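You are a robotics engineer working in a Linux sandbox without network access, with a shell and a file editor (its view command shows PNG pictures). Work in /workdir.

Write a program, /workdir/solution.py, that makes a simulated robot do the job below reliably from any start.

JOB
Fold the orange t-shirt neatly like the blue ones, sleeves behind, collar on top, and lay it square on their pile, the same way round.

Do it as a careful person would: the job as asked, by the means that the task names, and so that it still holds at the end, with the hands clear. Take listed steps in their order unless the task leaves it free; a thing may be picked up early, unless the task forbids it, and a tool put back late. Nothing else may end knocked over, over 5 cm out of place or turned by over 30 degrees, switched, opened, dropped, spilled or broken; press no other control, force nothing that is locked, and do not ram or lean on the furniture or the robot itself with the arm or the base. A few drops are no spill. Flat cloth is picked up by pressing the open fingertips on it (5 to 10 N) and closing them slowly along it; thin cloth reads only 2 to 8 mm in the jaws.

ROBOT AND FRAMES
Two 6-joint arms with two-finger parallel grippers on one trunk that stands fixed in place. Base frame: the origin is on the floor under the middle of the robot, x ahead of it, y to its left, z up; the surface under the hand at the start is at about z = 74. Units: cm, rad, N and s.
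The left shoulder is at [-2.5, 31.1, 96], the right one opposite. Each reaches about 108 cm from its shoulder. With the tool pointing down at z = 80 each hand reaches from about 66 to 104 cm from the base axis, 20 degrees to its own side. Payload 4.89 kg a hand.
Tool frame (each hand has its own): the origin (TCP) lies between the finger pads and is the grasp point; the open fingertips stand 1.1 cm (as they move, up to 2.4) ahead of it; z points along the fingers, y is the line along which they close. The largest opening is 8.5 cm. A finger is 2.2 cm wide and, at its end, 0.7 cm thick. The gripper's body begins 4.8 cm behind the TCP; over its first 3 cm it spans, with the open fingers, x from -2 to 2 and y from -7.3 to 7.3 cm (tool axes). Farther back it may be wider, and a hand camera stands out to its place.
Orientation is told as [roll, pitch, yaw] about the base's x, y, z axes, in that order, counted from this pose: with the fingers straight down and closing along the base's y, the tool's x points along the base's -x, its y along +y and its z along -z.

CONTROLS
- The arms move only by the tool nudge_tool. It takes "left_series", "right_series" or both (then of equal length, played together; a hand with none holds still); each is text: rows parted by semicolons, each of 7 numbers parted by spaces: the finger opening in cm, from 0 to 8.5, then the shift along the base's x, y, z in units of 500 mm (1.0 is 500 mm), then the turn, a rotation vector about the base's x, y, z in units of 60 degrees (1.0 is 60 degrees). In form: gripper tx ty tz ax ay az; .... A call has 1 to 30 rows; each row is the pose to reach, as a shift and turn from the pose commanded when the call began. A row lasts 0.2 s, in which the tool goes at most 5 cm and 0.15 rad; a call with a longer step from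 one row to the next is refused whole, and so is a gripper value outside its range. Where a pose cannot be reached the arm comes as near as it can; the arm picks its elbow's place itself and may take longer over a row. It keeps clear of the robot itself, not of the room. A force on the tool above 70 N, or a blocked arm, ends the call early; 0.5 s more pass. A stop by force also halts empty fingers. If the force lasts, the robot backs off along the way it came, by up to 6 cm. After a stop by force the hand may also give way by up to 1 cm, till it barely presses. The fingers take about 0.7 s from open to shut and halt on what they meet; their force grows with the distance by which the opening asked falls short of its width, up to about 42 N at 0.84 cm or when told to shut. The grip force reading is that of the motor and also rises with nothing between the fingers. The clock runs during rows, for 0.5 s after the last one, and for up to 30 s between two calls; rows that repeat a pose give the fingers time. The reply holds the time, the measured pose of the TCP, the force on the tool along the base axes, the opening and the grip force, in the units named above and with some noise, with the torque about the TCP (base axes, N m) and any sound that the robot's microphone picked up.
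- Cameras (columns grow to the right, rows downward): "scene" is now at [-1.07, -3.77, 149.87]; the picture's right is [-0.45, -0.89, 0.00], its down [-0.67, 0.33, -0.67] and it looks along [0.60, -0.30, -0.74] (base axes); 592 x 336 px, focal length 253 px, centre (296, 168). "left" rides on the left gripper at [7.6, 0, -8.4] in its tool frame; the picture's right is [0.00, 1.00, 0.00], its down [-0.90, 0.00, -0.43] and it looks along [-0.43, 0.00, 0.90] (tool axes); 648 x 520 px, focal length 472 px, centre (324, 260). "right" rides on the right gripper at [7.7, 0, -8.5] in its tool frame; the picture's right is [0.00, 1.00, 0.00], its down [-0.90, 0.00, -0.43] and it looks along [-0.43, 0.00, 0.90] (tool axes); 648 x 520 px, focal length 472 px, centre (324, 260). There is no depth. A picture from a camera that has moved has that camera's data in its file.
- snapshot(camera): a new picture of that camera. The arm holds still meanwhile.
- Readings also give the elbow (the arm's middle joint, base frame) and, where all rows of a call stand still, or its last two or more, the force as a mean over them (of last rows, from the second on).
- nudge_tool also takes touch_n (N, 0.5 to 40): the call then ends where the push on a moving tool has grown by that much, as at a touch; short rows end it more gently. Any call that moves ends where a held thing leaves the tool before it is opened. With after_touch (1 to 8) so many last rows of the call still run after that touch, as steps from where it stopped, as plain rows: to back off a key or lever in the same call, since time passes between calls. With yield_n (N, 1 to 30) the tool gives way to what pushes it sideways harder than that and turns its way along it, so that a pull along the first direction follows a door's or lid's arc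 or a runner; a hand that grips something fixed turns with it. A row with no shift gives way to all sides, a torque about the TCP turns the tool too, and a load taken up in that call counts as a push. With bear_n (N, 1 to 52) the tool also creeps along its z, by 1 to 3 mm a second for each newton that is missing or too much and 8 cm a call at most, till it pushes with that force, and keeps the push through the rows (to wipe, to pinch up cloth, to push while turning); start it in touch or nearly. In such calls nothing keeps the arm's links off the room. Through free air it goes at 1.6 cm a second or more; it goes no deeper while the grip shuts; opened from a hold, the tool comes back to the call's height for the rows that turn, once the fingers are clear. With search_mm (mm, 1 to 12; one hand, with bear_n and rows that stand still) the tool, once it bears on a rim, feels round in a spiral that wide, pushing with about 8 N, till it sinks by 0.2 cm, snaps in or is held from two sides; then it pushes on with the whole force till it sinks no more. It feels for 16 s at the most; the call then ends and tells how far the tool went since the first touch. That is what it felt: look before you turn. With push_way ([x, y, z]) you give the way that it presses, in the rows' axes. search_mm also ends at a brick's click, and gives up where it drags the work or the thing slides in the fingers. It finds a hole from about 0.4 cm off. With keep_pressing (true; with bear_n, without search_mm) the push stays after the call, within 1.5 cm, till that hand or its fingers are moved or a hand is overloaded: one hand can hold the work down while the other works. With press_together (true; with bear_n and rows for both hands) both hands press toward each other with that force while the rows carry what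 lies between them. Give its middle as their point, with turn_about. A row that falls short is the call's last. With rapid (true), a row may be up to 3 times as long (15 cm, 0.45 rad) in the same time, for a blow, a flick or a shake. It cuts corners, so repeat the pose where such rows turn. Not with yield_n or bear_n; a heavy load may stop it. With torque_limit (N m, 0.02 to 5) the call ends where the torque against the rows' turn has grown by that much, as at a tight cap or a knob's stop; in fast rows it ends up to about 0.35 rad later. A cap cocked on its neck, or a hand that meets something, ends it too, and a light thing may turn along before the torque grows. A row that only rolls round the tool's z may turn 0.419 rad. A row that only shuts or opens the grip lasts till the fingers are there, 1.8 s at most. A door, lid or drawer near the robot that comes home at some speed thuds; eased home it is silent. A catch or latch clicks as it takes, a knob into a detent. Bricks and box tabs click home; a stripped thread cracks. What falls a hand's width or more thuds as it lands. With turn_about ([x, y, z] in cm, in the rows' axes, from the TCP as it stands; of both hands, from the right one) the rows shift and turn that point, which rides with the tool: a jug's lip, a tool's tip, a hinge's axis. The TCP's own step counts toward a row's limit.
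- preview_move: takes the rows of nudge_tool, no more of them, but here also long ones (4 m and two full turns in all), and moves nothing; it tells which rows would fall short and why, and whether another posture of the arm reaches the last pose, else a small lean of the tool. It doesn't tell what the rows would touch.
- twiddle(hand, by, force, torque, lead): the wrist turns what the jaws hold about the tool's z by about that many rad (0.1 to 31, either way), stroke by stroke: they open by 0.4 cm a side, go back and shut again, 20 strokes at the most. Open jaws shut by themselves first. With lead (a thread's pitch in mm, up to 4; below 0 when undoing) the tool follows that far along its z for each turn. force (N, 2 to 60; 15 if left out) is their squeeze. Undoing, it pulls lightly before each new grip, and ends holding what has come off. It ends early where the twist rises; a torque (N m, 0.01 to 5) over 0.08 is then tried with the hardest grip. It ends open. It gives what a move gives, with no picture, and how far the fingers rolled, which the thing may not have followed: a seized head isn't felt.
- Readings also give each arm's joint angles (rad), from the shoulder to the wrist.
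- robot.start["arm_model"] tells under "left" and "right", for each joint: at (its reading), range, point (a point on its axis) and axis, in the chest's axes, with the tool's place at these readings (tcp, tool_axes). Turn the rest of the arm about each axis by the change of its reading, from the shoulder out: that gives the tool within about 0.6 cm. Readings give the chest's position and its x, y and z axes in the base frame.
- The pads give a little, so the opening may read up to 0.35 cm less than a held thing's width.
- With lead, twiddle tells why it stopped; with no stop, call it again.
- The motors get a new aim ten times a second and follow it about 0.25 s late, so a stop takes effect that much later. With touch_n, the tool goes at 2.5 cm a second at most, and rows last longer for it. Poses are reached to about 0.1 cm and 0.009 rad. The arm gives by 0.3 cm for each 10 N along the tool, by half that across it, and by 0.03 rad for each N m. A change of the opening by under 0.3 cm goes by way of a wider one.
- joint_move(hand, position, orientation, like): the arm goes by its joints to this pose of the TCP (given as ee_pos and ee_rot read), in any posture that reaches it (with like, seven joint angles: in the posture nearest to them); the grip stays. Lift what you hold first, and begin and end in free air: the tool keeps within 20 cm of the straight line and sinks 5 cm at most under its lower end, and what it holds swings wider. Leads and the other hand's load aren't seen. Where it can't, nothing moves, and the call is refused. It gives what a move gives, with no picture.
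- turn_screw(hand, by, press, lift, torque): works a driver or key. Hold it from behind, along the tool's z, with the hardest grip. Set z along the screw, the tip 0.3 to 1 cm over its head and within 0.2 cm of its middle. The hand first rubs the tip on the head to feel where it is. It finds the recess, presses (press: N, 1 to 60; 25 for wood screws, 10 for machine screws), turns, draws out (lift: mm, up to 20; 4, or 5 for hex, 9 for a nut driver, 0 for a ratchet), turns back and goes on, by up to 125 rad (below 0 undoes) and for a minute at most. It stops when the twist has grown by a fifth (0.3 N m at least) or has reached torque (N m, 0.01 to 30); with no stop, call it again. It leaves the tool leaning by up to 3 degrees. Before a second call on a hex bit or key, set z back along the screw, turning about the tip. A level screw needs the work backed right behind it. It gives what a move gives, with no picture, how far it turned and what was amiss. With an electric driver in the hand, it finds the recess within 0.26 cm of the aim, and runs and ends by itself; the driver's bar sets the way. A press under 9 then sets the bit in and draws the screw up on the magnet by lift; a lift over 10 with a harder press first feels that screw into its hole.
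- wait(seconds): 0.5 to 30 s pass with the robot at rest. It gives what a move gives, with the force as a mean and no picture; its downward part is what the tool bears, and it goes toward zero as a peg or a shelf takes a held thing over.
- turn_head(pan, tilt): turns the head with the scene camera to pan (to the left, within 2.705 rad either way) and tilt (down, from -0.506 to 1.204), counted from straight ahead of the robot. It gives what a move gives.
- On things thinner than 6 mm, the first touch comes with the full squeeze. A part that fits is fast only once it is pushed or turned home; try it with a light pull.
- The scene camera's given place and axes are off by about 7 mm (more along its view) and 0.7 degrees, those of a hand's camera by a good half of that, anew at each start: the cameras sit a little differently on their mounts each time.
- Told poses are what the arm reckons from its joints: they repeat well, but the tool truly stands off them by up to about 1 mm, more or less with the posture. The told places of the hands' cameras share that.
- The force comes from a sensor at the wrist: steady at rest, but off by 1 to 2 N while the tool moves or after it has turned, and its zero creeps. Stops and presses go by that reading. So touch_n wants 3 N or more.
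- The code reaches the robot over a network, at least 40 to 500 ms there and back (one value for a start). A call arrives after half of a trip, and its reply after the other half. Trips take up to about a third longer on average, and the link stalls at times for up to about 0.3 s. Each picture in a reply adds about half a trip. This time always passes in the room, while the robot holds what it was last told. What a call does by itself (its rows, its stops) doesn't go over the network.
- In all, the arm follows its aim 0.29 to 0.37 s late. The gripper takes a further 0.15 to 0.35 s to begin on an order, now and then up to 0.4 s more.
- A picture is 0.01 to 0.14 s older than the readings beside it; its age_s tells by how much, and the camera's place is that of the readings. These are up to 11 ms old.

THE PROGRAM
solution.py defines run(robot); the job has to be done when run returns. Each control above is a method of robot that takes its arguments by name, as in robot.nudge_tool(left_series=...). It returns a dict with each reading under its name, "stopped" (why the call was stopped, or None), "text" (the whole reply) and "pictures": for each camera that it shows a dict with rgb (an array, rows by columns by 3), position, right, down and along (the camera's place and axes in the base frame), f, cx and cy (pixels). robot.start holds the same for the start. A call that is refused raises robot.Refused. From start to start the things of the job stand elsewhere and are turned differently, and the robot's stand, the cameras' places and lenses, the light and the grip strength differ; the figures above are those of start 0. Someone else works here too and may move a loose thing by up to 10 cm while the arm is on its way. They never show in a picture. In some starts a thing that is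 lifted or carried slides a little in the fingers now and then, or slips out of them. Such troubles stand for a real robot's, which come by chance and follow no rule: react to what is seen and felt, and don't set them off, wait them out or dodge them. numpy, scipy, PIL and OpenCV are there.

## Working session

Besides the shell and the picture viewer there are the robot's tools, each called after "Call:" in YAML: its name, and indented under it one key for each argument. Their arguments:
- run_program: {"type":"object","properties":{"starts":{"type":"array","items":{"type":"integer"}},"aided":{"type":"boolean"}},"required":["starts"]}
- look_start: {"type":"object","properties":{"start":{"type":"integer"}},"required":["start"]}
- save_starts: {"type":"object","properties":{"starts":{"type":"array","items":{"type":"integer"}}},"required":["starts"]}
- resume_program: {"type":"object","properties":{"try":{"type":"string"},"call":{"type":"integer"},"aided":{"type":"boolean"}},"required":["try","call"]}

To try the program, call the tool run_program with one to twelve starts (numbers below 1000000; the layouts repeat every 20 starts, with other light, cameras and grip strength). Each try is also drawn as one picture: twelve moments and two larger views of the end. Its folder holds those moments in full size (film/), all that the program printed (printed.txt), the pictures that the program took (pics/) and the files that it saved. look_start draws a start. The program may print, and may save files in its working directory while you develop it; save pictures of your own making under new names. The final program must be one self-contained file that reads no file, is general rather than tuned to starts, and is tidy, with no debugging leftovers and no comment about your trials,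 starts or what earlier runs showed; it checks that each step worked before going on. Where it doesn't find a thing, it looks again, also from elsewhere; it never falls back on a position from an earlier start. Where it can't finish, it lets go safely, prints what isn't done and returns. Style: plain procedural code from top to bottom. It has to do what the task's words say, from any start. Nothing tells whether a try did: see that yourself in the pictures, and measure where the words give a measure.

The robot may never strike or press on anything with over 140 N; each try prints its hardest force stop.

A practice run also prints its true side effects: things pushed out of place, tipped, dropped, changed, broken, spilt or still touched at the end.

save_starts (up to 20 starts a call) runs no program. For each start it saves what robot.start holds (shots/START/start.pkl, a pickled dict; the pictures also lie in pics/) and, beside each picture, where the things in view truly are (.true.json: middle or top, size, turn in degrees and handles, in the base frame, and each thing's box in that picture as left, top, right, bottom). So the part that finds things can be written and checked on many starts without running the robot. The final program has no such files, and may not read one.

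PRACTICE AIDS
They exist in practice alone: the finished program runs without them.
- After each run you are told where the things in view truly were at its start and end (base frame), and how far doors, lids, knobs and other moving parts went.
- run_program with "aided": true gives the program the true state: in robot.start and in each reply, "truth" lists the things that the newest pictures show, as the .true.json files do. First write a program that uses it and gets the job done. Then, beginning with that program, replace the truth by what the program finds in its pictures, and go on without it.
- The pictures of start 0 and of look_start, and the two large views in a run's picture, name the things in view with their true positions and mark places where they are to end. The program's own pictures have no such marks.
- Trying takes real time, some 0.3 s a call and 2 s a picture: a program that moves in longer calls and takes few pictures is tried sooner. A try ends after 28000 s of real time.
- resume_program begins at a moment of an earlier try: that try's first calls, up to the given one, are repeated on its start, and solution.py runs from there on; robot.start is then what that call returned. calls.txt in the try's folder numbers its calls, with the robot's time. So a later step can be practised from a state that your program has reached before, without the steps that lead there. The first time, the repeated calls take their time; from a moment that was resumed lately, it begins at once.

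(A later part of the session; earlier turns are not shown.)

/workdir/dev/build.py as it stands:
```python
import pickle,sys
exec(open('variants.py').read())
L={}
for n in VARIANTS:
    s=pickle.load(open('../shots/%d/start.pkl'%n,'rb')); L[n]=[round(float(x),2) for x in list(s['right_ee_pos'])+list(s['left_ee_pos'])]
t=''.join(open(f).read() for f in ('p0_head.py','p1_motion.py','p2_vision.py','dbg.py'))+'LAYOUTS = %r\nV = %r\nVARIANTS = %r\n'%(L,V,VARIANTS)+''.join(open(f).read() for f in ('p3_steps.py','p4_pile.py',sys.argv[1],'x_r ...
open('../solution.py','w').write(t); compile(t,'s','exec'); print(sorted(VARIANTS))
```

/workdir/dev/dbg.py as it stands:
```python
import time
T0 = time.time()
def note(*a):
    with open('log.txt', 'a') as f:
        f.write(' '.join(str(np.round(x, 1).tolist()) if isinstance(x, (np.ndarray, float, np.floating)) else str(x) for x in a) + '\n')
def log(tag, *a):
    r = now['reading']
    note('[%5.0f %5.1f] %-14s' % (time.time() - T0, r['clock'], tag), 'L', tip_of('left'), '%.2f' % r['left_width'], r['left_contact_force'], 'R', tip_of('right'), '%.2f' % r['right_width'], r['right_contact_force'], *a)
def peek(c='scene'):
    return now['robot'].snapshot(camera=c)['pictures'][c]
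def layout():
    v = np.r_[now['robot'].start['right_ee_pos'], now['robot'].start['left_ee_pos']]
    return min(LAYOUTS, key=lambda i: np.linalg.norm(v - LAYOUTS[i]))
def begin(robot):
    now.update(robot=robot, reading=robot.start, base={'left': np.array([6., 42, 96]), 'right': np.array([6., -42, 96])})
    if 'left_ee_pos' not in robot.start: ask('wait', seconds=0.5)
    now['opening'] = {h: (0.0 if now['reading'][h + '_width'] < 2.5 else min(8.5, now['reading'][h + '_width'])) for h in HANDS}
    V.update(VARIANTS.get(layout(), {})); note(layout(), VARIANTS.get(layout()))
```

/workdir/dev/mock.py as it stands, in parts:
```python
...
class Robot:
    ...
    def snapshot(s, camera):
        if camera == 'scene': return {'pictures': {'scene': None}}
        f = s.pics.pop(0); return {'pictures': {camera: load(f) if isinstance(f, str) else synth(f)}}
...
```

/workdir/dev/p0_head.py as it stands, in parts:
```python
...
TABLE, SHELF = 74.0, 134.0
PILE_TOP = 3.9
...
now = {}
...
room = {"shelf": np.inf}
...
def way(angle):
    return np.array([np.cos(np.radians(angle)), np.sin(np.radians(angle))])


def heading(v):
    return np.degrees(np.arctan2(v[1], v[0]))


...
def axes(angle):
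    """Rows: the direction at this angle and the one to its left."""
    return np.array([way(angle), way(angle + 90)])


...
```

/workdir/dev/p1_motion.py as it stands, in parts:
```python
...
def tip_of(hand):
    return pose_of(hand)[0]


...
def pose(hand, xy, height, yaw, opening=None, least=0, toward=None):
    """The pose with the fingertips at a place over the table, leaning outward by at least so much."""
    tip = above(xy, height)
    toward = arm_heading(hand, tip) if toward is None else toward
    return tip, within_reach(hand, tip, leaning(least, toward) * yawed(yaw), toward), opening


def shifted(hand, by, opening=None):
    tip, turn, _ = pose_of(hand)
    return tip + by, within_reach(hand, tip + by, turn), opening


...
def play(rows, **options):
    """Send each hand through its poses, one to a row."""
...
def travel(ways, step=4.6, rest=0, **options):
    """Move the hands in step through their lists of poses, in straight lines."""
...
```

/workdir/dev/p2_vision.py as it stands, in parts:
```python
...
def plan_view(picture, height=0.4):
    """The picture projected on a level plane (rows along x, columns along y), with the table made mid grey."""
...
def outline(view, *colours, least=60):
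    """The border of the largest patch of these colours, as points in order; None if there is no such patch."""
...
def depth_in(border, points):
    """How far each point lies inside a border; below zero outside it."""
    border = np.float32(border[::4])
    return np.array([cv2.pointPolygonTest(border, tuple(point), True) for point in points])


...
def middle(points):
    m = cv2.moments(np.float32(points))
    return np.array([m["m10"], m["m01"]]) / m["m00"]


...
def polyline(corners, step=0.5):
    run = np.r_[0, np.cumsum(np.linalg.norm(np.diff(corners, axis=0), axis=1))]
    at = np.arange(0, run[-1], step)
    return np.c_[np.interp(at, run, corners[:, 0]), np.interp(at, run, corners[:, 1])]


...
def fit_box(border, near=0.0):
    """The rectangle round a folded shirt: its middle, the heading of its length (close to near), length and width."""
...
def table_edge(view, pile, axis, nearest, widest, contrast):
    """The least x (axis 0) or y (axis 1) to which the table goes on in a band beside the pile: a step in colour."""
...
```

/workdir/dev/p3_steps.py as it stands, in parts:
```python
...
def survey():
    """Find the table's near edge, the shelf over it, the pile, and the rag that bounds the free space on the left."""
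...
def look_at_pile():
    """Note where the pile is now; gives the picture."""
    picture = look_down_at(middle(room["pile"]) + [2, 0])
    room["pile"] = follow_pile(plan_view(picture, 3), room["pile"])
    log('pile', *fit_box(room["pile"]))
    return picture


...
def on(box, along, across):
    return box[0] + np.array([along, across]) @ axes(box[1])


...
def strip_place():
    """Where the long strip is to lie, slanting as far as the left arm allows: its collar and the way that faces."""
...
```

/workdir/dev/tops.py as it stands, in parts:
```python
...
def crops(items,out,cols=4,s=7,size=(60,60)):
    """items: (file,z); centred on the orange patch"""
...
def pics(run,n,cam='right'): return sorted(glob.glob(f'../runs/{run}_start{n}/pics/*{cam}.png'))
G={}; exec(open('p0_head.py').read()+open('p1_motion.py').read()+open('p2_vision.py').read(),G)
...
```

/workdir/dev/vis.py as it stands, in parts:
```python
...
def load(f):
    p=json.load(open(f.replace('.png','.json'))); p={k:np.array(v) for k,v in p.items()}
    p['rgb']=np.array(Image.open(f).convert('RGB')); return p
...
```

View /workdir/runs/016_start44/film.png

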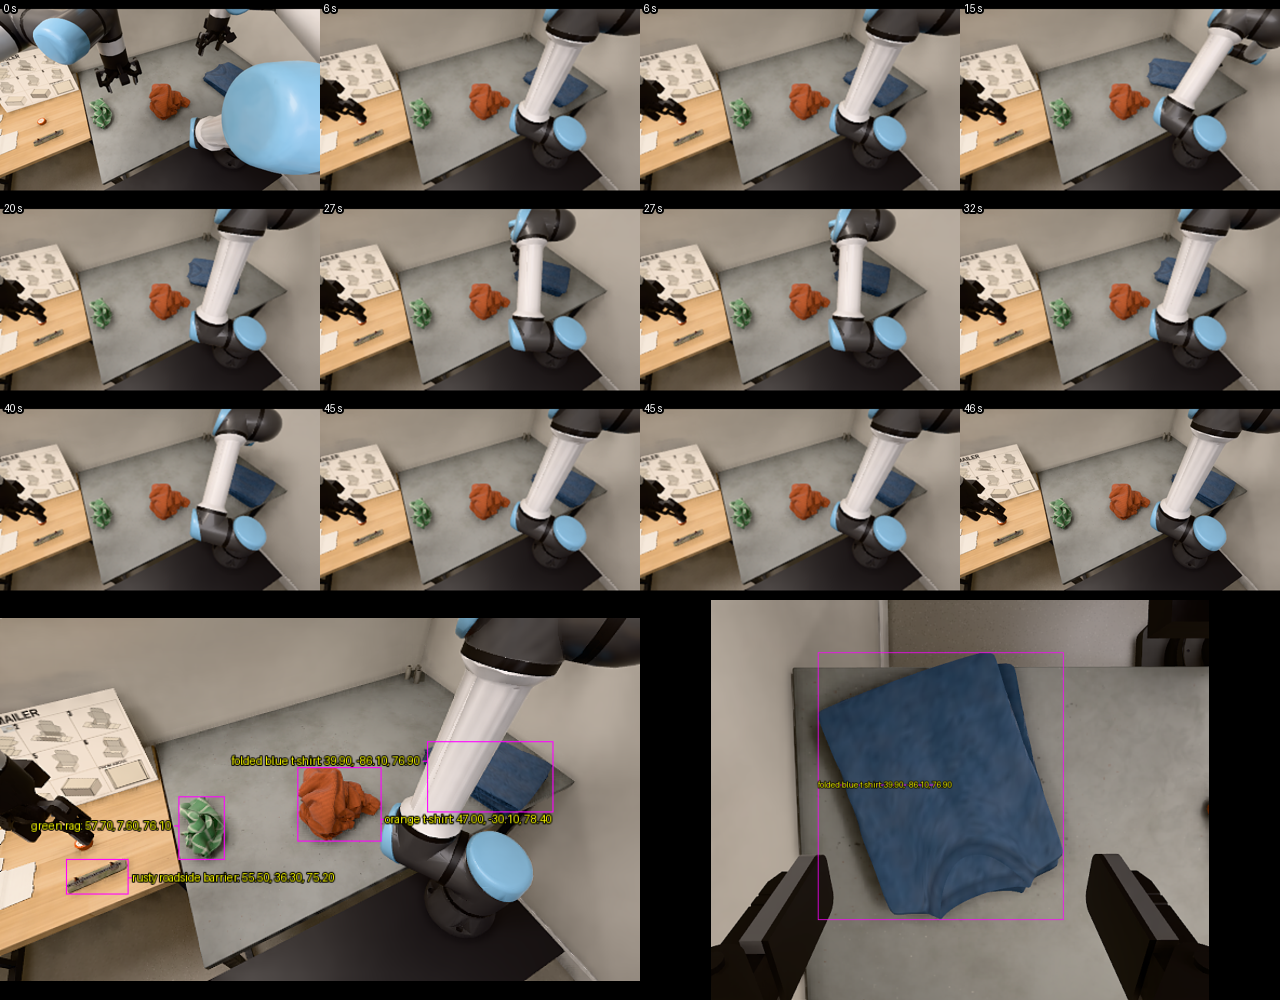

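```bash
cd /workdir/dev; cat > v1.py <<'E'
from tops import *
it=[]
for n in (20,25,26,29,30,31,33,34,35,37,38,39):
    print(n,[p.split('/')[-1][:3] for p in pics('013',n)])
for n in (40,45,50,51,53,54,55,57,59):
    print(n,[p.split('/')[-1][:3] for p in pics('015',n)])
    p=pics('015',n)
    if len(p)>8: it.append((p[8],78.6))
crops(it,'/tmp/a.png',4,6,(56,50))
E
python3 v1.py
```

```text
20 ['000', '002', '005', '024', '033', '041', '047', '070', '076', '082']
25 ['000']
26 ['000']
29 ['000']
30 ['000', '002', '005', '024', '033', '041', '047', '070', '077', '085']
31 ['000']
33 ['000', '002', '005', '024', '033', '041', '047', '070', '077', '084']
34 ['000', '002', '005', '024', '033', '041', '047', '058', '075', '082', '090']
35 ['000', '002', '005', '024', '033', '041', '047', '070', '077', '085']
37 ['000', '002', '005', '024', '033', '041', '047', '070', '077', '085']
38 ['000']
39 ['000', '002', '005', '024', '034', '042', '048', '071', '078', '085']
40 ['000', '002', '005', '007', '026', '035', '048', '051', '067', '075']
45 ['000', '002', '005', '007', '026', '035', '048', '051', '067', '075', '082']
50 ['000', '002', '005', '007', '025', '034', '047', '050', '066', '074', '081']
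51 ['000', '002', '005', '007', '026', '035', '048', '050', '067', '075']
53 ['000', '002', '005', '007', '027', '037', '050', '053', '069', '076']
54 ['000', '002', '005', '007', '026', '035', '048', '050', '067', '075', '082']
55 ['000', '002', '005', '007', '026', '035', '048', '051']
57 ['000', '002', '005', '007', '026', '035', '048', '051', '067', '074', '082']
59 ['000', '002', '005', '007', '026', '035', '048', '051']
```

View /tmp/a.png

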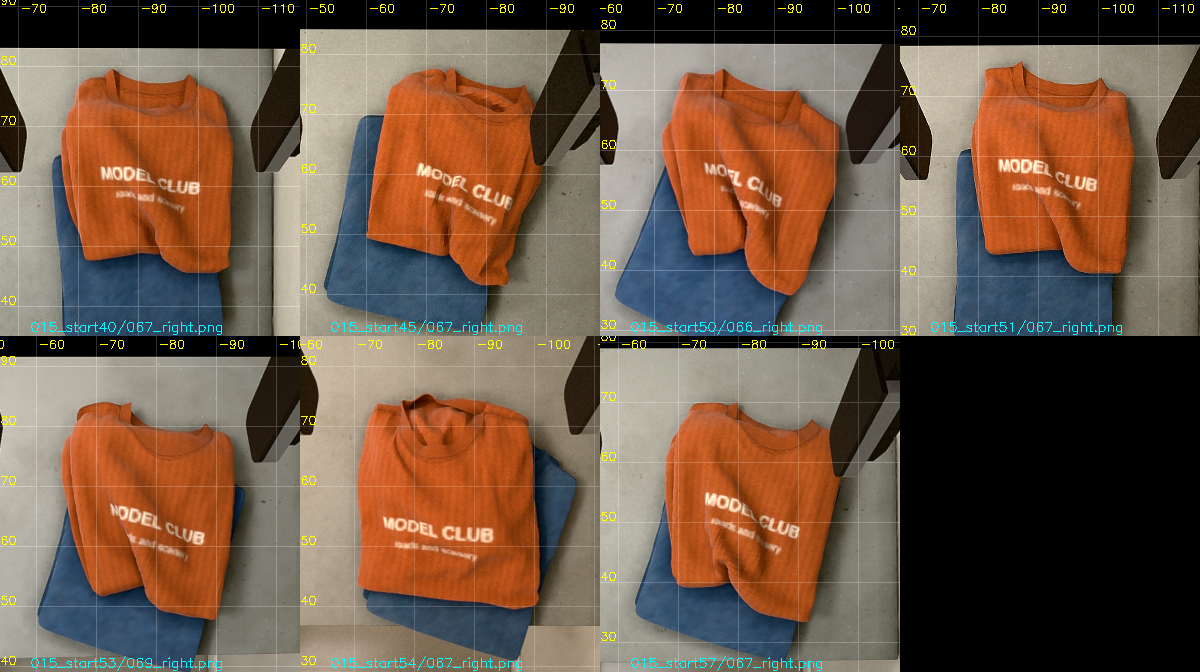

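```bash
cd /workdir/dev; for n in 40 45 51 53 54; do echo == $n; grep -E 'strip|tucked|^path|pile |end ' ../runs/015_start$n/log.txt | head -6 | sed -E 's/ L \[[^]]*\] [0-9.-]+ \[[^]]*\]//' | cut -c1-330; done; grep -n "def " s4.py; sed -n '/def fold_in_half/,/def trial/p' s4.py | head -90
```

```text
== 40
[ 2194 110.1] strip          R [38.0, -35.9, 144.7] 8.49 [-0.2, -0.6, -0.2] [60.4, -41.0] 55.3 66.5 27.0 -0.1 17.5
[ 2199 113.8] pile           R [51.1, -89.9, 118.1] 8.49 [1.1, -1.0, 0.3] [52.7, -89.9] 9.3 35.7 27.5
[ 2574 134.0] tucked         R [62.4, -58.2, 76.1] 0.63 [0.3, -0.5, 0.1] -9.5
path [[62.6, -58.7], [66.0, -68.1], [69.4, -77.5], [72.1, -87.2], [72.1, -97.1], [66.2, -104.8], [56.6, -104.9], [47.4, -102.8]] [-89.3, -82.9, -78.6, -77.4, -81.7, -96.5, -118.8, -138.2] -138.2 -138.8
[ 2893 156.0] pile           R [51.1, -90.1, 117.9] 8.49 [0.6, -0.7, -0.1] [51.1, -90.0] 3.0 35.7 27.5
[ 2893 156.0] end            R [51.1, -90.1, 117.9] 8.49 [0.6, -0.7, -0.1] [10.9, -2.7] 8.0 34.0 25.7
== 45
[ 2184 114.9] strip          R [38.0, -36.0, 144.6] 8.47 [-2.7, -0.3, -0.5] [62.3, -27.6] 48.2 66.0 27.7 -1.3 17.6
[ 2189 118.6] pile           R [51.5, -69.0, 118.0] 8.47 [-2.4, 0.2, 0.8] [53.0, -69.0] -10.6 35.7 27.5
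[ 2495 139.1] tucked         R [62.8, -45.8, 76.2] 0.65 [-4.6, 0.1, 0.8] -9.5
path [[63.3, -47.5], [65.9, -57.1], [68.5, -66.8], [70.3, -76.6], [69.0, -86.4], [61.5, -92.4], [52.5, -89.5], [46.6, -81.5]] [-94.0, -87.7, -83.4, -82.3, -87.5, -104.1, -126.9, -150.3] -156.6 -157.2
[ 2847 161.6] pile           R [51.4, -68.9, 118.0] 8.51 [-2.5, -0.6, 0.6] [53.0, -69.3] -12.2 35.7 27.5
[ 2847 161.6] end            R [51.4, -68.9, 118.0] 8.51 [-2.5, -0.6, 0.6] [7.8, -3.5] 4.5 33.7 24.3
== 51
[ 2166 106.9] strip          R [38.0, -35.9, 144.6] 8.51 [-1.3, -1.8, 0.1] [59.4, -44.7] 57.4 67.1 25.7 0.6 17.7
[ 2171 110.5] pile           R [46.3, -90.0, 118.1] 8.51 [-0.8, -1.9, 0.6] [47.8, -89.9] 5.9 35.6 27.5
[ 2548 131.0] tucked         R [61.9, -61.1, 76.2] 0.72 [-1.1, -2.9, 0.5] -9.5
path [[62.1, -62.0], [63.8, -69.9], [65.5, -77.7], [66.9, -85.5], [67.2, -93.5], [64.8, -101.1], [58.5, -105.7], [50.8, -104.9], [43.7, -101.3]] [-88.3, -85.4, -83.3, -82.3, -84.1, -90.7, -104.5, -122.8, -141.2] -142.7 -143.3
[ 2854 151.0] pile           R [46.3, -89.9, 118.1] 8.51 [-0.9, -1.7, 0.2] [45.7, -89.6] -2.4 35.6 27.5
[ 2854 151.0] end            R [46.3, -89.9, 118.1] 8.51 [-0.9, -1.7, 0.2] [12.3, -2.1] 1.0 34.5 24.5
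== 53
[ 2346 120.6] strip          R [38.0, -36.0, 144.5] 8.51 [4.9, -0.5, 1.2] [69.0, -32.0] 64.5 68.7 26.6 -1.0 17.3
[ 2351 124.3] pile           R [59.5, -75.8, 118.1] 8.51 [5.9, 0.7, 2.5] [61.1, -75.8] -3.3 36.2 28.0
[ 2749 145.5] tucked         R [74.0, -47.4, 76.2] 0.64 [6.3, 0.3, 3.4] -9.5
path [[74.1, -47.9], [75.7, -57.7], [77.2, -67.6], [78.1, -77.6], [76.5, -87.4], [69.4, -94.0], [59.9, -92.9], [52.0, -86.7]] [-80.7, -80.8, -80.8, -82.3, -88.3, -103.8, -126.1, -149.4] -151.0 -151.5
[ 3041 167.6] pile           R [59.5, -75.8, 118.0] 8.51 [5.7, 1.0, 1.9] [59.3, -77.6] -17.0 36.2 28.0
[ 3041 167.6] end            R [59.5, -75.8, 118.0] 8.51 [5.7, 1.0, 1.9] [6.7, 0.1] 26.7 35.4 25.3
== 54
[ 2104 112.2] strip          R [38.0, -36.0, 144.6] 8.51 [1.5, 0.5, 5.6] [64.7, -39.8] 59.6 68.2 27.8 1.6 18.4
[ 2109 116.1] pile           R [54.9, -84.2, 118.0] 8.51 [1.4, 0.0, 4.9] [56.5, -84.1] 4.6 36.4 28.0
[ 2398 138.2] tucked         R [69.4, -56.6, 76.5] 0.25 [3.0, 1.0, 7.9] -9.5
path [[69.3, -58.2], [68.5, -66.2], [67.8, -74.2], [66.7, -82.1], [64.6, -89.8], [60.3, -96.4], [53.3, -100.0], [45.4, -99.1]] [-84.5, -87.4, -89.6, -91.9, -95.6, -103.1, -116.0, -132.6] -141.2 -141.7
[ 2721 158.7] pile           R [54.9, -84.1, 118.0] 8.47 [1.2, -0.4, 4.0] [51.5, -89.7] -19.0 36.4 28.0
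[ 2721 158.7] end            R [54.9, -84.1, 118.0] 8.47 [1.2, -0.4, 4.0] [4.2, 5.8] 20.7 35.4 28.5
3:def picture_from(hand):
7:def parked():
11:def overview(height=0.5):
17:def look_down_at(xy, height):
22:def survey():
31:def pair(centre, angle, span, height, yaws, least=0):
37:def together(*stations, **options):
41:def open_out(room, heap):
64:def shoulder_edge(b):
68:def shirt_point(collar, a, b):
72:def lift_by_shoulders(collar, spots, bite):
77:def on(box, a, b):
81:def strip_place(room):
93:def make_strip(room, collar, B, roll, top, bias, drop):
99:    def both(x, h, least=0):
115:    def at(s, height, slack=0, roll=0):
131:def tuck(room, box, border, back, H, direct):
141:    def at(s, h):
143:    def clear(p):
154:def towing_path(start, pull, goal, final, length=22.0):
156:    def tow(swing):
170:def tow(room, box, border, height, direct):
187:def adjust(goal, box, how):
220:def trial(n):
255:def run(robot):
```

```bash
cd /workdir/dev; cat > p4_pile.py <<'E'
# ---------------------------------------------------------------- onto the pile

def swung(box, turn, radius):
    """The box turned about a point on its axis, this far behind its middle."""
    return (box[0] + radius * (way(box[1] + turn) - way(box[1])), box[1] + turn, *box[2:])


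def swing_pile(turn):
    """Press on the pile at its collar and draw that end to the left."""
    box = fit_box(room["pile"], 15)
    spots = [on(swung(box, part, V['radius']), 13, V['across']) for part in np.linspace(0, turn, 2 + int(turn / V['rate']))]
    travel({"right": [pose("right", spots[0], height, 20, V['open']) for height in (14, PILE_TOP + 1, PILE_TOP - 0.13 * V['open'])]})
    play({"right": [pose("right", spot, tip_of("right")[2] - TABLE, 20, V['open']) for spot in spots[:1] * 3 + spots]}, bear_n=V['force'])
    log('swung')
    travel({"right": [shifted("right", [0, 0, 10])]})
    room["pile"] = (room["pile"] - box[0]) @ axes(turn) + swung(box, turn, V['radius'])[0]
    log('expected', *fit_box(room["pile"], 15))


def push_pile(turn):
    box = fit_box(room["pile"], 15)

    def station(part, gap, height):
        at = swung(box, part, V['radius'])
        return pose("right", on(at, V['along'], box[3] / 2 + gap), height, at[1] - (90 if V['popen'] else 0), V['popen'], V['lean'], at[1] - 90)

    travel({"right": [station(0, 4, 12), station(0, 4, 2), station(0, 4, V['low'])]})
    travel({"right": [station(part, 0.8, V['low']) for part in np.linspace(0, turn, 2 + int(-turn / 1.5))]}, step=1)
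    log('pushed')
    travel({"right": [station(turn, 3, V['low']), station(turn, 5, 12)]})
    room["pile"] = (room["pile"] - box[0]) @ axes(turn) + swung(box, turn, V['radius'])[0]
    log('expected', *fit_box(room["pile"], 15))

E
sed -i "s/log('pile', \*fit_box(room\[\"pile\"\]))/log('pile', *fit_box(room[\"pile\"], 15))/" p3_steps.py
cat > x_push.py <<'E'
def truth():
    r = now['robot'].snapshot(camera='right')
    note('truth', [(t['centre'], t['yaw'] + 90) for t in r['truth'] if 'blue' in str(t)])
def trial():
    survey()
    home = fit_box(room['pile'])
    truth()
    swing_pile(35)
    look_at_pile()
    truth()
    push_pile(min(-10, home[1] - fit_box(room['pile'], 15)[1]))
    look_at_pile()
    truth()
E
cat > variants.py <<'E'
V=dict(rounds=3,B=11.8,top=26.2,bias=-60,early=1,side=0,late=-50,length=36.7,radius=22,across=0,rate=2,open=0,force=8)
a=dict(popen=8.5,lean=0,low=-1.05,along=9); b=dict(popen=3,lean=12,low=0.2,along=12); c=dict(popen=0,lean=40,low=0.7,along=13); d=dict(popen=0,lean=25,low=0.5,along=13)
VARIANTS={40:dict(a),49:dict(b,force=4),59:dict(c,force=14),44:dict(d,open=4),51:dict(a,across=-8),55:dict(b,across=-8,rate=3,open=4),42:dict(c,force=4,open=8.5),46:dict(d,across=-8)}
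E
python3 build.py x_push.py
```

```text
[40, 42, 44, 46, 49, 51, 55, 59]
```

Call:
run_program:
  starts: [40,42,44,46,49,51,55,59]
  aided: true

```text
start 40: the program ran to its end; ended at 33 s after 17 calls; force stops 0; side effects: none; picture: runs/017_start40/film.png
truly, at the start (base frame, cm): orange t-shirt middle [54.3, -30.1, 78.4], its own corners (two of the hem, then the upper outer ends) [[44.9, -29.7, 74.4], [55.6, -28.4, 74.2], [44.6, -41.8, 75.2], [48.3, -23.3, 74.1]], the middle of its top edge [64.9, -34.8, 74.4], 12% lying open; green rag middle [67.7, 2.6, 76.1], its own corners [[68.2, 8.7, 74.2], [59.5, 5.1, 74.2], [75.1, 4.7, 76.4], [77.9, 3.9, 74.1]], 24% lying open
truly, at the end (base frame, cm): orange t-shirt middle [54.3, -30.1, 78.4], its own corners (two of the hem, then the upper outer ends) [[44.9, -29.7, 74.4], [55.6, -28.4, 74.2], [44.6, -41.8, 75.2], [48.3, -23.3, 74.1]], the middle of its top edge [64.9, -34.8, 74.4], 12% lying open; rusty roadside barrier middle [65.5, 31.3, 75.2], turned -86.0 degrees; folded blue t-shirt middle [52.1, -90.9, 76.9], turned -79.0 degrees

start 42: the program ran to its end; ended at 30 s after 17 calls; force stops 0; side effects: none; picture: runs/017_start42/film.png
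truly, at the start (base frame, cm): orange t-shirt middle [59.8, -34.7, 78.4], its own corners (two of the hem, then the upper outer ends) [[50.4, -35.8, 74.5], [60.9, -32.8, 74.2], [52.1, -47.8, 75.2], [52.8, -28.9, 74.1]], the middle of its top edge [71.0, -37.7, 74.4], 12% lying open; green rag middle [72.7, 2.6, 76.1], its own corners [[73.2, 8.7, 74.2], [64.5, 5.1, 74.2], [80.1, 4.7, 76.4], [82.9, 3.9, 74.1]], 24% lying open; folded blue t-shirt middle [58.2, -85.6, 76.9], turned -94.0 degrees; folded blue t-shirt middle [59.8, -85.8, 74.9], turned -96.0 degrees
truly, at the end (base frame, cm): orange t-shirt middle [59.8, -34.7, 78.4], its own corners (two of the hem, then the upper outer ends) [[50.4, -35.8, 74.5], [60.9, -32.8, 74.2], [52.1, -47.8, 75.2], [52.8, -28.9, 74.1]], the middle of its top edge [71.0, -37.7, 74.4], 12% lying open; folded blue t-shirt middle [55.7, -81.7, 76.9], turned -97.0 degrees

start 44: the program ran to its end; ended at 33 s after 17 calls; force stops 0; side effects: tee pile was pushed out of place; picture: runs/017_start44/film.png
truly, at the start (base frame, cm): orange t-shirt middle [47.0, -30.1, 78.4], its own corners (two of the hem, then the upper outer ends) [[37.7, -31.8, 74.4], [47.9, -28.1, 74.2], [40.1, -43.7, 75.2], [39.6, -24.8, 74.1]], the middle of its top edge [58.3, -32.3, 74.4], 12% lying open; green rag middle [57.7, 7.6, 76.1], its own corners [[58.1, 13.7, 74.2], [49.5, 10.1, 74.2], [65.1, 9.7, 76.4], [67.9, 8.9, 74.1]], 24% lying open
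truly, at the end (base frame, cm): orange t-shirt middle [47.0, -30.1, 78.4], its own corners (two of the hem, then the upper outer ends) [[37.7, -31.8, 74.4], [47.9, -28.1, 74.2], [40.1, -43.7, 75.2], [39.6, -24.8, 74.1]], the middle of its top edge [58.3, -32.3, 74.4], 12% lying open; rusty roadside barrier middle [55.5, 36.3, 75.2], turned -86.0 degrees; green rag middle [57.7, 7.6, 76.1], its own corners [[58.1, 13.7, 74.2], [49.5, 10.1, 74.2], [65.1, 9.7, 76.4], [67.9, 8.9, 74.1]], 24% lying open; folded blue t-shirt middle [37.9, -76.4, 76.9], turned -82.0 degrees

start 46: the program ran to its end; ended at 33 s after 17 calls; force stops 0; side effects: none; picture: runs/017_start46/film.png
truly, at the start (base frame, cm): orange t-shirt middle [57.8, -27.4, 78.4], its own corners (two of the hem, then the upper outer ends) [[48.5, -25.7, 74.4], [59.3, -25.8, 74.2], [46.6, -37.7, 75.2], [52.8, -19.8, 74.1]], the middle of its top edge [67.6, -33.4, 74.4], 12% lying open; green rag middle [72.7, 7.6, 76.1], its own corners [[73.1, 13.7, 74.2], [64.5, 10.1, 74.2], [80.1, 9.7, 76.4], [82.9, 8.9, 74.1]], 24% lying open
truly, at the end (base frame, cm): orange t-shirt middle [57.8, -27.4, 78.4], its own corners (two of the hem, then the upper outer ends) [[48.5, -25.7, 74.4], [59.3, -25.8, 74.2], [46.6, -37.7, 75.2], [52.8, -19.8, 74.1]], the middle of its top edge [67.6, -33.4, 74.4], 12% lying open; folded blue t-shirt middle [57.5, -81.0, 76.9], turned -108.0 degrees

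start 49: the program ran to its end; ended at 36 s after 17 calls; force stops 0; side effects: none; picture: runs/017_start49/film.png
truly, at the start (base frame, cm): orange t-shirt middle [56.2, -40.0, 78.4], its own corners (two of the hem, then the upper outer ends) [[47.0, -38.2, 74.4], [57.8, -38.4, 74.2], [45.0, -50.2, 75.2], [51.3, -32.3, 74.1]], the middle of its top edge [66.0, -46.1, 74.4], 12% lying open; green rag middle [67.7, -7.4, 76.1], its own corners [[68.2, -1.3, 74.2], [59.5, -4.9, 74.2], [75.2, -5.3, 76.4], [77.9, -6.1, 74.1]], 24% lying open; rusty roadside barrier middle [65.5, 21.3, 75.2], turned -86.0 degrees
truly, at the end (base frame, cm): orange t-shirt middle [56.2, -40.0, 78.4], its own corners (two of the hem, then the upper outer ends) [[47.0, -38.2, 74.4], [57.8, -38.4, 74.2], [45.0, -50.2, 75.2], [51.3, -32.3, 74.1]], the middle of its top edge [66.0, -46.1, 74.4], 12% lying open; rusty roadside barrier middle [65.5, 21.3, 75.2], turned -86.0 degrees; folded blue t-shirt middle [54.4, -102.1, 76.9], turned -108.0 degrees

start 51: the program ran to its end; ended at 33 s after 17 calls; force stops 0; side effects: none; picture: runs/017_start51/film.png
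truly, at the start (base frame, cm): orange t-shirt middle [53.6, -43.1, 78.4], its own corners (two of the hem, then the upper outer ends) [[44.1, -43.5, 74.4], [54.7, -41.2, 74.2], [45.0, -55.6, 75.2], [47.0, -36.8, 74.1]], the middle of its top edge [64.5, -46.8, 74.4], 12% lying open; green rag middle [62.7, -2.4, 76.1], its own corners [[63.2, 3.7, 74.2], [54.5, 0.1, 74.2], [70.2, -0.3, 76.4], [72.9, -1.1, 74.1]], 24% lying open; rusty roadside barrier middle [60.5, 26.3, 75.2], turned -86.0 degrees
truly, at the end (base frame, cm): orange t-shirt middle [53.6, -43.1, 78.4], its own corners (two of the hem, then the upper outer ends) [[44.1, -43.5, 74.4], [54.7, -41.2, 74.2], [45.0, -55.6, 75.2], [47.0, -36.8, 74.1]], the middle of its top edge [64.5, -46.8, 74.4], 12% lying open; rusty roadside barrier middle [60.5, 26.3, 75.2], turned -86.0 degrees; folded blue t-shirt middle [48.2, -92.7, 76.9], turned -82.0 degrees

start 55: the program ran to its end; ended at 30 s after 17 calls; force stops 0; side effects: tee pile was pushed out of place; picture: runs/017_start55/film.png
truly, at the start (base frame, cm): orange t-shirt middle [58.3, -43.0, 78.4], its own corners (two of the hem, then the upper outer ends) [[48.9, -41.9, 74.4], [59.7, -41.3, 74.2], [47.8, -54.0, 75.2], [52.7, -35.8, 74.1]], the middle of its top edge [68.5, -48.4, 74.4], 12% lying open; green rag middle [72.7, -2.4, 76.1], its own corners [[73.2, 3.7, 74.2], [64.5, 0.1, 74.2], [80.2, -0.3, 76.4], [82.9, -1.1, 74.1]], 24% lying open
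truly, at the end (base frame, cm): orange t-shirt middle [59.2, -44.9, 78.0], its own corners (two of the hem, then the upper outer ends) [[48.9, -41.9, 74.5], [59.9, -41.6, 74.2], [47.8, -53.8, 75.3], [53.7, -35.4, 74.1]], the middle of its top edge [69.6, -55.0, 74.3], 14% lying open; folded blue t-shirt middle [56.7, -76.9, 76.9], turned -96.0 degrees

start 59: the program ran to its end; ended at 32 s after 17 calls; force stops 0; side effects: tee pile was pushed out of place; picture: runs/017_start59/film.png
truly, at the start (base frame, cm): orange t-shirt middle [60.7, -33.5, 78.4], its own corners (two of the hem, then the upper outer ends) [[51.4, -31.8, 74.4], [62.2, -31.9, 74.2], [49.5, -43.8, 75.2], [55.7, -25.9, 74.1]], the middle of its top edge [70.5, -39.6, 74.4], 12% lying open; folded blue t-shirt middle [63.2, -80.6, 76.9], turned -85.0 degrees; folded blue t-shirt middle [64.7, -79.5, 74.9], turned -87.0 degrees; green rag middle [77.7, 2.6, 76.1], its own corners [[78.2, 8.6, 74.2], [69.5, 5.1, 74.2], [85.2, 4.7, 76.4], [87.9, 3.8, 74.1]], 24% lying open
truly, at the end (base frame, cm): orange t-shirt middle [67.0, -39.5, 77.3], its own corners (two of the hem, then the upper outer ends) [[57.2, -35.7, 74.4], [68.5, -38.3, 74.2], [54.2, -48.3, 75.3], [63.0, -29.9, 74.1]], the middle of its top edge [75.9, -48.0, 74.3], 13% lying open; folded blue t-shirt middle [55.9, -66.9, 76.9], turned -87.0 degrees
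```

```bash
cd /workdir/dev; for n in 40 42 44 46 49 51 55 59; do grep -v '^ ' ../runs/017_start$n/log.txt | sed -E 's/ L \[[^]]*\] [0-9.-]+ \[[^]]*\]//; s/^\[[^]]*\]//; /pile|expected|survey/s/ R \[[^]]*\] [0-9.-]+ \[[^]]*\]//' | cut -c1-200; done
```

```text
40 {'popen': 8.5, 'lean': 0, 'low': -1.05, 'along': 9}
 survey         31.2 -114.6 -3.2 [52.7, -89.9] 9.3 35.7 27.5
truth [([52.5, -89.9, 76.9], 10.0)]
 swung          R [56.2, -69.1, 77.6] 0.00 [2.6, -3.5, 8.1]
 expected       [46.8, -78.1] 44.3 35.7 27.5
 pile           [47.3, -78.4] 41.9 35.7 27.5
truth [([47.1, -78.4, 76.9], 43.0)]
 pushed         R [59.2, -73.8, 72.9] 8.52 [-0.7, 0.8, 0.3]
 expected       [52.6, -89.6] 9.3 35.7 27.5
 pile           [52.3, -90.9] 10.2 35.7 27.5
truth [([52.1, -90.9, 76.9], 11.0)]
42 {'popen': 0, 'lean': 40, 'low': 0.7, 'along': 13, 'force': 4, 'open': 8.5}
 survey         35.0 -114.6 -3.8 [57.2, -85.8] -4.2 35.2 27.2
truth [([58.2, -85.6, 76.9], -4.0)]
 swung          R [65.3, -66.2, 76.3] 8.60 [1.4, -3.7, 2.9]
 expected       [54.1, -72.9] 30.8 35.2 27.2
 pile           [55.3, -76.1] 11.7 35.2 27.2
truth [([56.3, -75.9, 76.9], 12.0)]
 pushed         R [69.7, -68.7, 74.7] 0.00 [-1.0, 2.4, -1.1]
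 expected       [55.7, -82.2] -4.2 35.2 27.2
 pile           [54.7, -81.9] -7.5 35.2 27.2
truth [([55.7, -81.7, 76.9], -7.0)]
44 {'popen': 0, 'lean': 25, 'low': 0.5, 'along': 13, 'open': 4}
 survey         20.6 -109.8 1.4 [42.0, -80.9] 11.0 35.7 27.6
truth [([42.6, -80.8, 76.9], 11.0)]
 swung          R [44.8, -60.0, 77.4] 4.05 [3.5, -2.0, 7.1]
 expected       [35.7, -69.2] 46.0 35.7 27.6
 pile           [36.4, -71.1] 26.7 35.7 27.6
truth [([37.0, -71.0, 76.9], 27.0)]
 pushed         R [48.4, -59.9, 74.5] 0.00 [-0.7, 2.1, 1.4]
 expected       [38.3, -76.8] 11.0 35.7 27.6
 pile           [37.2, -76.5] 7.9 35.7 27.6
truth [([37.9, -76.4, 76.9], 8.0)]
46 {'popen': 0, 'lean': 25, 'low': 0.5, 'along': 13, 'across': -8}
 survey         35.4 -110.0 1.2 [58.5, -81.8] -11.9 35.7 27.6
truth [([59.0, -81.5, 76.9], -11.0)]
 swung          R [72.4, -70.9, 77.6] 0.00 [0.8, -3.9, 8.0]
 expected       [57.3, -68.6] 23.1 35.7 27.6
 pile           [58.1, -70.4] 20.8 35.7 27.6
truth [([58.5, -70.0, 76.9], 22.0)]
 pushed         R [74.8, -71.2, 74.5] 0.00 [-0.6, 0.9, 1.1]
 expected       [59.1, -82.7] -11.9 35.7 27.6
 pile           [57.1, -81.3] -18.9 35.7 27.6
truth [([57.5, -81.0, 76.9], -18.0)]
49 {'popen': 3, 'lean': 12, 'low': 0.2, 'along': 12, 'force': 4}
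 survey         30.4 -124.4 -12.8 [53.0, -99.3] -12.5 35.9 27.2
truth [([53.6, -100.2, 76.9], -15.0)]
 swung          R [63.9, -81.2, 77.6] 0.00 [-0.4, -2.3, 3.9]
 expected       [51.8, -86.1] 22.5 35.9 27.2
 pile           [54.6, -92.0] 14.2 35.9 27.2
truth [([55.3, -92.8, 76.9], 11.0)]
 pushed         R [69.6, -90.6, 74.2] 3.04 [1.6, 1.6, 0.4]
 expected       [54.8, -102.2] -12.5 35.9 27.2
 pile           [53.7, -101.2] -15.5 35.9 27.2
truth [([54.4, -102.1, 76.9], -18.0)]
51 {'popen': 8.5, 'lean': 0, 'low': -1.05, 'along': 9, 'across': -8}
 survey         26.2 -119.4 -8.0 [47.9, -89.8] 5.8 35.6 27.4
truth [([47.6, -89.9, 76.9], 7.0)]
 swung          R [57.8, -75.4, 77.6] 0.00 [2.4, -2.9, 7.0]
 expected       [42.6, -77.7] 40.8 35.6 27.4
 pile           [43.5, -79.0] 41.5 35.6 27.4
truth [([43.2, -79.0, 76.9], 43.0)]
 pushed         R [56.4, -76.0, 72.9] 8.51 [-0.7, -2.2, 1.0]
 expected       [48.9, -91.4] 5.8 35.6 27.4
 pile           [48.4, -92.7] 7.0 35.6 27.4
truth [([48.2, -92.7, 76.9], 8.0)]
55 {'popen': 3, 'lean': 12, 'low': 0.2, 'along': 12, 'across': -8, 'rate': 3, 'open': 4}
 survey         35.2 -119.6 -8.0 [57.4, -89.4] -5.2 35.9 27.9
truth [([57.9, -89.8, 76.9], -4.0)]
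 swung          R [69.9, -77.3, 77.5] 4.08 [1.5, -4.4, 7.6]
 expected       [54.6, -76.5] 29.8 35.9 27.9
 pile           [56.7, -72.8] 4.5 35.9 27.9
truth [([57.2, -73.1, 76.9], 5.0)]
 pushed         R [70.0, -63.0, 74.4] 2.99 [-0.6, 1.3, 12.6]
 expected       [56.7, -76.6] -5.5 35.9 27.9
 pile           [56.1, -76.5] -7.2 35.9 27.9
truth [([56.7, -76.9, 76.9], -6.0)]
59 {'popen': 0, 'lean': 40, 'low': 0.7, 'along': 13, 'force': 14}
 survey         40.6 -111.6 -2.8 [62.7, -80.2] 4.6 35.4 27.4
truth [([63.2, -80.6, 76.9], 5.0)]
 swung          R [67.9, -59.9, 77.5] 0.00 [4.2, -4.0, 13.5]
 expected       [57.7, -67.9] 39.6 35.4 27.4
 pile           [55.4, -63.2] 15.5 35.4 27.4
truth [([55.8, -63.5, 76.9], 16.0)]
 pushed         R [67.8, -51.7, 74.6] 0.00 [-4.8, 2.5, 9.5]
 expected       [56.1, -67.3] 4.6 35.4 27.4
 pile           [55.4, -66.5] 2.4 35.4 27.4
truth [([55.9, -66.9, 76.9], 3.0)]
```

```bash
cd /workdir/dev; sed -n 131,186p s4.py; grep -h survey ../runs/01[2357]_start*/log.txt | head -3; for d in ../runs/012_start* ; do echo $d $(grep -h -E 'survey|room' $d/log.txt | sed -E 's/.*R \[[^]]*\] [0-9.-]+ \[[^]]*\]//' | cut -c1-150); done
```

```text
def tuck(room, box, border, back, H, direct):
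    angle = box[1]
    u, v = axes(angle)
    local = (border - box[0]) @ axes(angle).T
    a = box[2] / 2 - 36.7
    sides = {h: SIDE[h] * (SIDE[h] * local[abs(local[:, 0] - a) < 1.5, 1]).max() for h in HANDS}
    inset, yaw = 2.3, angle - 90
    pinch({h: (on(box, a, sides[h] - SIDE[h] * inset), angle, yaw) for h in HANDS}, opening=6, surface=0.4, even=True)
    log('fold pinch')
    centre, span = on(box, a, (sides["left"] + sides["right"]) / 2), sides["left"] - sides["right"] - 2 * inset + 0.5
    def at(s, h):
        return pair(centre - s * u, angle + 90, span, h, (yaw, yaw))
    def clear(p):
        return p[0] > 39 + max(0, -50 - p[1]) * 0.3 and np.linalg.norm(p[:2] - now["base"]["left"][:2]) < 107
    end = 64.5 - back - H
    while not clear(at(end, 2.5)["left"][0]):
        end, back = end - 1, back + 1
    note('back', back, 'end', end)
    together(at(-back / 2 + 4, H - 2), at(-back, H), at(end - 13, min(H, 18)), at(end - 4.5, 10), at(end, 2.5), step=3); log('tucked')
    travel({h: [shifted(h, np.r_[-out * u, 0] - up * pointing(pose_of(h)[1]), 4.5) for out, up in [(0.2, 0), (0.5, 0), (1, 0), (1.5, 0.2), (1.5, 2), (1.5, 10)]] for h in HANDS[:2 - direct]})
    return centre + (15 - end) * u, angle


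def towing_path(start, pull, goal, final, length=22.0):
    """A curve for the towed corner, and the heading of the shirt's diagonal on the way, that ends as wanted."""
    def tow(swing):
        bend = goal + swing * way(max(final + 143, 0))
        path = np.array([start, start + 6 * way(pull), bend + 20 * unit(start - bend), bend, goal])
        for _ in range(3):
            path = np.r_[path[:1], np.stack([0.75 * path[:-1] + 0.25 * path[1:], 0.25 * path[:-1] + 0.75 * path[1:]], 1).reshape(-1, 2), path[-1:]]
        path = polyline(path[::-1], 1.0)[::-1]
        tail, pulls = start - length * way(pull), []
        for point in path:
            pulls.append(pull + wrap(heading(point - tail) - pull))
            tail = point - length * way(pulls[-1])
        return path, pulls
    return min(map(tow, range(1, 55)), key=lambda tried: abs(tried[1][-1] - final))


def tow(room, box, border, height, direct):
    goal = fit_box(room["pile"]); note('goal', *goal)
    pull = box[1] - 143
    travel({"left": [pose("left", (room["front"] + 26, room["left"] - 22), 54, -80, 8.5, least=20, toward=-90)]}); peek('left')
    if not direct:
        spot = farthest(border, way(box[1] - 135)) - 4.5 * way(pull)
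        pinch({"right": (spot, pull + 180, pull + 90)}, opening=6, surface=0.7, tilt=12); log('corner')
    spot = tip_of("right")[:2]
    target = goal[0] + 19 * way(goal[1] - 143)
    path, pulls = towing_path(spot, pull, target, goal[1] - 143); note('path', path[::10], np.array(pulls[::-10]))
    poses = [pose("right", p, min(height, 6 + np.linalg.norm(p - target) / 12), a + (53 + min(3 * i, 15) if direct else 90)) for i, (p, a) in enumerate(zip(path[::-3][::-1], pulls[::-3][::-1]))]
    for part in (poses[:-8], poses[-8:-3], poses[-3:]):
        travel({"right": part}, step=3.5); peek('left'); log('towing')
    let_go({"right": goal[1] - (165 if direct else 143)}, 5)
    return goal


[   13   7.4] survey         L [40.0, 24.0, 106.0] 8.51 [0.4, -0.6, 0.6] R [51.6, -88.0, 118.0] 8.51 [-0.6, 1.0, 0.5] 31.4 -4.4
[    9   5.9] survey         L [40.0, 24.0, 106.0] 8.51 [0.6, 1.6, 0.3] R [49.1, -81.4, 118.1] 8.51 [-0.3, -0.3, 1.1] 31.8 2.0
[   10   5.9] survey         L [40.0, 24.0, 106.0] 8.51 [-0.8, -1.0, 0.6] R [44.9, -77.1, 118.0] 8.51 [-0.1, 0.4, 1.0] 26.0 -3.2
../runs/012_start0 31.4 -4.4
../runs/012_start1 31.8 2.0
../runs/012_start10 26.0 -3.2
../runs/012_start12 30.6 -3.2 centre, angle = tuck(room, box, border, along, back, H)
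../runs/012_start16 25.6 1.6
../runs/012_start19 39.8 -2.8
../runs/012_start2 35.4 -2.6
../runs/012_start3 25.8 2.2
../runs/012_start4 21.4 1.2
../runs/012_start7 30.0 2.2
../runs/012_start8 20.6 1.0
../runs/012_start9 34.2 -12.4 open_out(room, heap)
```

```bash
cd /workdir/dev; cat > geo.py <<'E'
from tops import *
import pickle
globals().update({k:v for k,v in G.items() if not k.startswith('__')})
R={}
for n in range(20):
    r=max((pics(*k) for k in (('010',n),('012',n),('013',n+20),('015',n+40))),key=lambda p:min(len(p),3))
    view=plan_view(load(r[1]),1.5); rag=outline(view,'green'); p=load(r[2]); pile=outline(plan_view(p,3),'blue'); t=plan_view(p,0)
    R[n]=dict(rag=rag,pile=pile,front=table_edge(t,pile,0,.6,6,0),wall=table_edge(t,pile,1,3.5,13,.4),left=rag[:,1].min())
    R[n]['shelf']=R[n]['front']+57
    b=fit_box(pile); print(n,b[0].round(1),np.round(b[1:],1),*[round(R[n][k],1) for k in ('front','wall','left')])
pickle.dump(R,open('rooms.pkl','wb'))
E
python3 geo.py
cat > geo2.py <<'E'
import pickle
exec(''.join(open(f).read() for f in ('p0_head.py','p1_motion.py','p2_vision.py','p3_steps.py','p4_pile.py')))
now['base']={'left': np.array([6., 42, 96]), 'right': np.array([6., -42, 96])}
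R=pickle.load(open('rooms.pkl','rb'))
def rect(b): return polyline(np.array([on(b,a*b[2]/2,c*b[3]/2) for a,c in ((1,1),(1,-1),(-1,-1),(-1,1),(1,1))]),.2)
for n in R:
    room.update(R[n]); c,a=strip_place(); pile=fit_box(room['pile']); out=[]
    for end in (-9.5,-4,0):
        pk=(c+(end-18)*way(a),a,36.5,27.5); g=on(pk,-16,-11.5)
        for t in range(0,80):
            s=swung(pile,t,20.5)
            if heading(on(s,-16,-11.5)-g)+147<s[1]: break
        out.append('| t %2d h %2.0f clear %4.1f len %2.0f front %3.0f'%(t,s[1],-depth_in(rect(pk),rect(s)).max(),np.linalg.norm(on(s,-16,-11.5)-g),rect(s)[:,0].min()-room['front']))
    print('%2d'%n,c.round(),a,*out)
E
python3 geo2.py
```

```text
0 [ 52.7 -90.4] [ 9.2 35.  27.1] 31.4 -114.8 -4.4
1 [ 51.2 -82.7] [ 3.7 35.7 27.5] 31.8 -109.8 2.0
2 [ 57.2 -84.8] [-4.1 35.1 27.1] 35.2 -113.4 -2.6
3 [ 48.4 -83. ] [-4.1 35.6 27.6] 25.8 -109.2 2.2
4 [ 42.6 -81.2] [10.4 35.5 27.4] 21.2 -109.8 1.2
5 [ 53.7 -69.6] [-10.3  35.4  27.4] 31.2 -102.0 6.4
6 [ 58.7 -80.4] [-11.1  35.4  27.2] 35.8 -108.6 2.8
7 [ 52.2 -81.8] [-9.6 36.  27.8] 30.2 -109.8 2.2
8 [ 40.9 -84.6] [-5.7 35.4 27.4] 20.6 -110.0 1.0
9 [ 53.9 -99.4] [-15.5  35.1  27.1] 33.8 -123.8 -12.4
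10 [ 47.2 -80.6] [-10.2  35.5  27.5] 26.0 -113.0 -3.2
11 [ 47.9 -89.8] [ 5.8 35.6 27.5] 28.2 -119.6 -7.8
12 [ 53.  -89.6] [ 3.2 35.7 27.6] 30.6 -114.8 -3.4
13 [ 60.7 -76.1] [-4.2 35.6 27.5] 40.4 -107.2 2.0
14 [ 55.9 -83.5] [ 4.4 36.5 28.2] 36.0 -114.8 -2.4
15 [ 57.7 -90.5] [-4.9 35.9 27.7] 35.6 -120.8 -8.8
16 [ 46.1 -84.7] [-6.6 36.4 28.1] 25.6 -110.6 1.4
17 [ 48.  -79.2] [-9.3 35.6 27.6] 25.4 -109.2 2.4
18 [ 48.7 -83.7] [ 5.3 35.2 27.2] 26.0 -114.6 -3.6
19 [ 62.5 -80.4] [ 4.2 36.1 28. ] 39.8 -112.0 -2.8
 0 [ 80. -12.] 58 | t 21 h 30 clear  8.7 len 52 front  -3 | t 20 h 29 clear 14.3 len 58 front  -3 | t 20 h 29 clear 18.3 len 62 front  -3
 1 [85. -6.] 52 | t 22 h 26 clear  8.2 len 52 front  -5 | t 22 h 26 clear 13.7 len 58 front  -5 | t 21 h 25 clear 17.8 len 62 front  -4
 2 [ 82. -10.] 60 | t 30 h 26 clear  1.5 len 46 front  -2 | t 30 h 26 clear  7.0 len 51 front  -2 | t 30 h 26 clear 11.0 len 55 front  -2
 3 [84. -4.] 52 | t 28 h 24 clear  9.4 len 54 front  -1 | t 28 h 24 clear 14.9 len 59 front  -1 | t 27 h 23 clear 19.0 len 63 front  -1
 4 [84. -3.] 52 | t 11 h 21 clear 16.6 len 61 front  -1 | t 11 h 21 clear 22.1 len 66 front  -1 | t 11 h 21 clear 26.1 len 70 front  -1
 5 [84. -2.] 52 | t 30 h 20 clear -3.8 len 40 front   0 | t 30 h 20 clear  1.7 len 46 front   0 | t 30 h 20 clear  5.7 len 50 front   0
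 6 [84. -5.] 58 | t 37 h 26 clear -0.4 len 44 front  -1 | t 37 h 26 clear  5.1 len 49 front  -1 | t 37 h 26 clear  9.1 len 53 front  -1
 7 [84. -6.] 52 | t 35 h 25 clear  2.8 len 47 front  -2 | t 34 h 24 clear  8.4 len 53 front  -2 | t 34 h 24 clear 12.4 len 57 front  -2
 8 [84. -2.] 52 | t 25 h 19 clear 17.0 len 61 front  -2 | t 25 h 19 clear 22.5 len 67 front  -2 | t 25 h 19 clear 26.5 len 71 front  -2
 9 [ 73. -18.] 68 | t 42 h 27 clear  1.8 len 46 front  -3 | t 43 h 28 clear  7.1 len 52 front  -3 | t 43 h 28 clear 11.1 len 56 front  -3
10 [ 81. -11.] 56 | t 24 h 14 clear  1.8 len 47 front   0 | t 25 h 15 clear  7.0 len 52 front   0 | t 26 h 16 clear 10.7 len 56 front  -0
11 [ 78. -15.] 60 | t 17 h 23 clear  7.3 len 52 front  -4 | t 17 h 23 clear 12.8 len 57 front  -4 | t 18 h 24 clear 16.6 len 61 front  -4
12 [ 81. -11.] 56 | t 26 h 29 clear  6.7 len 51 front  -2 | t 25 h 28 clear 12.3 len 56 front  -2 | t 25 h 28 clear 16.3 len 60 front  -2
13 [85. -4.] 62 | t 25 h 21 clear -0.6 len 44 front  -2 | t 26 h 22 clear  4.6 len 49 front  -3 | t 27 h 23 clear  8.4 len 53 front  -3
14 [81. -9.] 62 | t 20 h 24 clear  3.5 len 49 front  -4 | t 21 h 25 clear  8.8 len 54 front  -5 | t 21 h 25 clear 12.8 len 58 front  -5
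15 [ 77. -14.] 66 | t 31 h 26 clear  0.0 len 45 front  -2 | t 32 h 27 clear  5.3 len 50 front  -2 | t 33 h 28 clear  9.0 len 54 front  -3
16 [84. -5.] 52 | t 28 h 21 clear 10.5 len 55 front  -3 | t 28 h 21 clear 16.0 len 61 front  -3 | t 28 h 21 clear 20.0 len 65 front  -3
17 [84. -4.] 52 | t 29 h 20 clear  5.8 len 50 front   0 | t 29 h 20 clear 11.3 len 56 front   0 | t 29 h 20 clear 15.3 len 60 front   0
18 [ 81. -11.] 56 | t 17 h 22 clear  6.7 len 51 front  -0 | t 17 h 22 clear 12.2 len 56 front  -0 | t 17 h 22 clear 16.2 len 60 front  -0
19 [81. -8.] 66 | t 22 h 26 clear -1.2 len 44 front  -2 | t 23 h 27 clear  4.0 len 49 front  -2 | t 23 h 27 clear  8.0 len 53 front  -2
```

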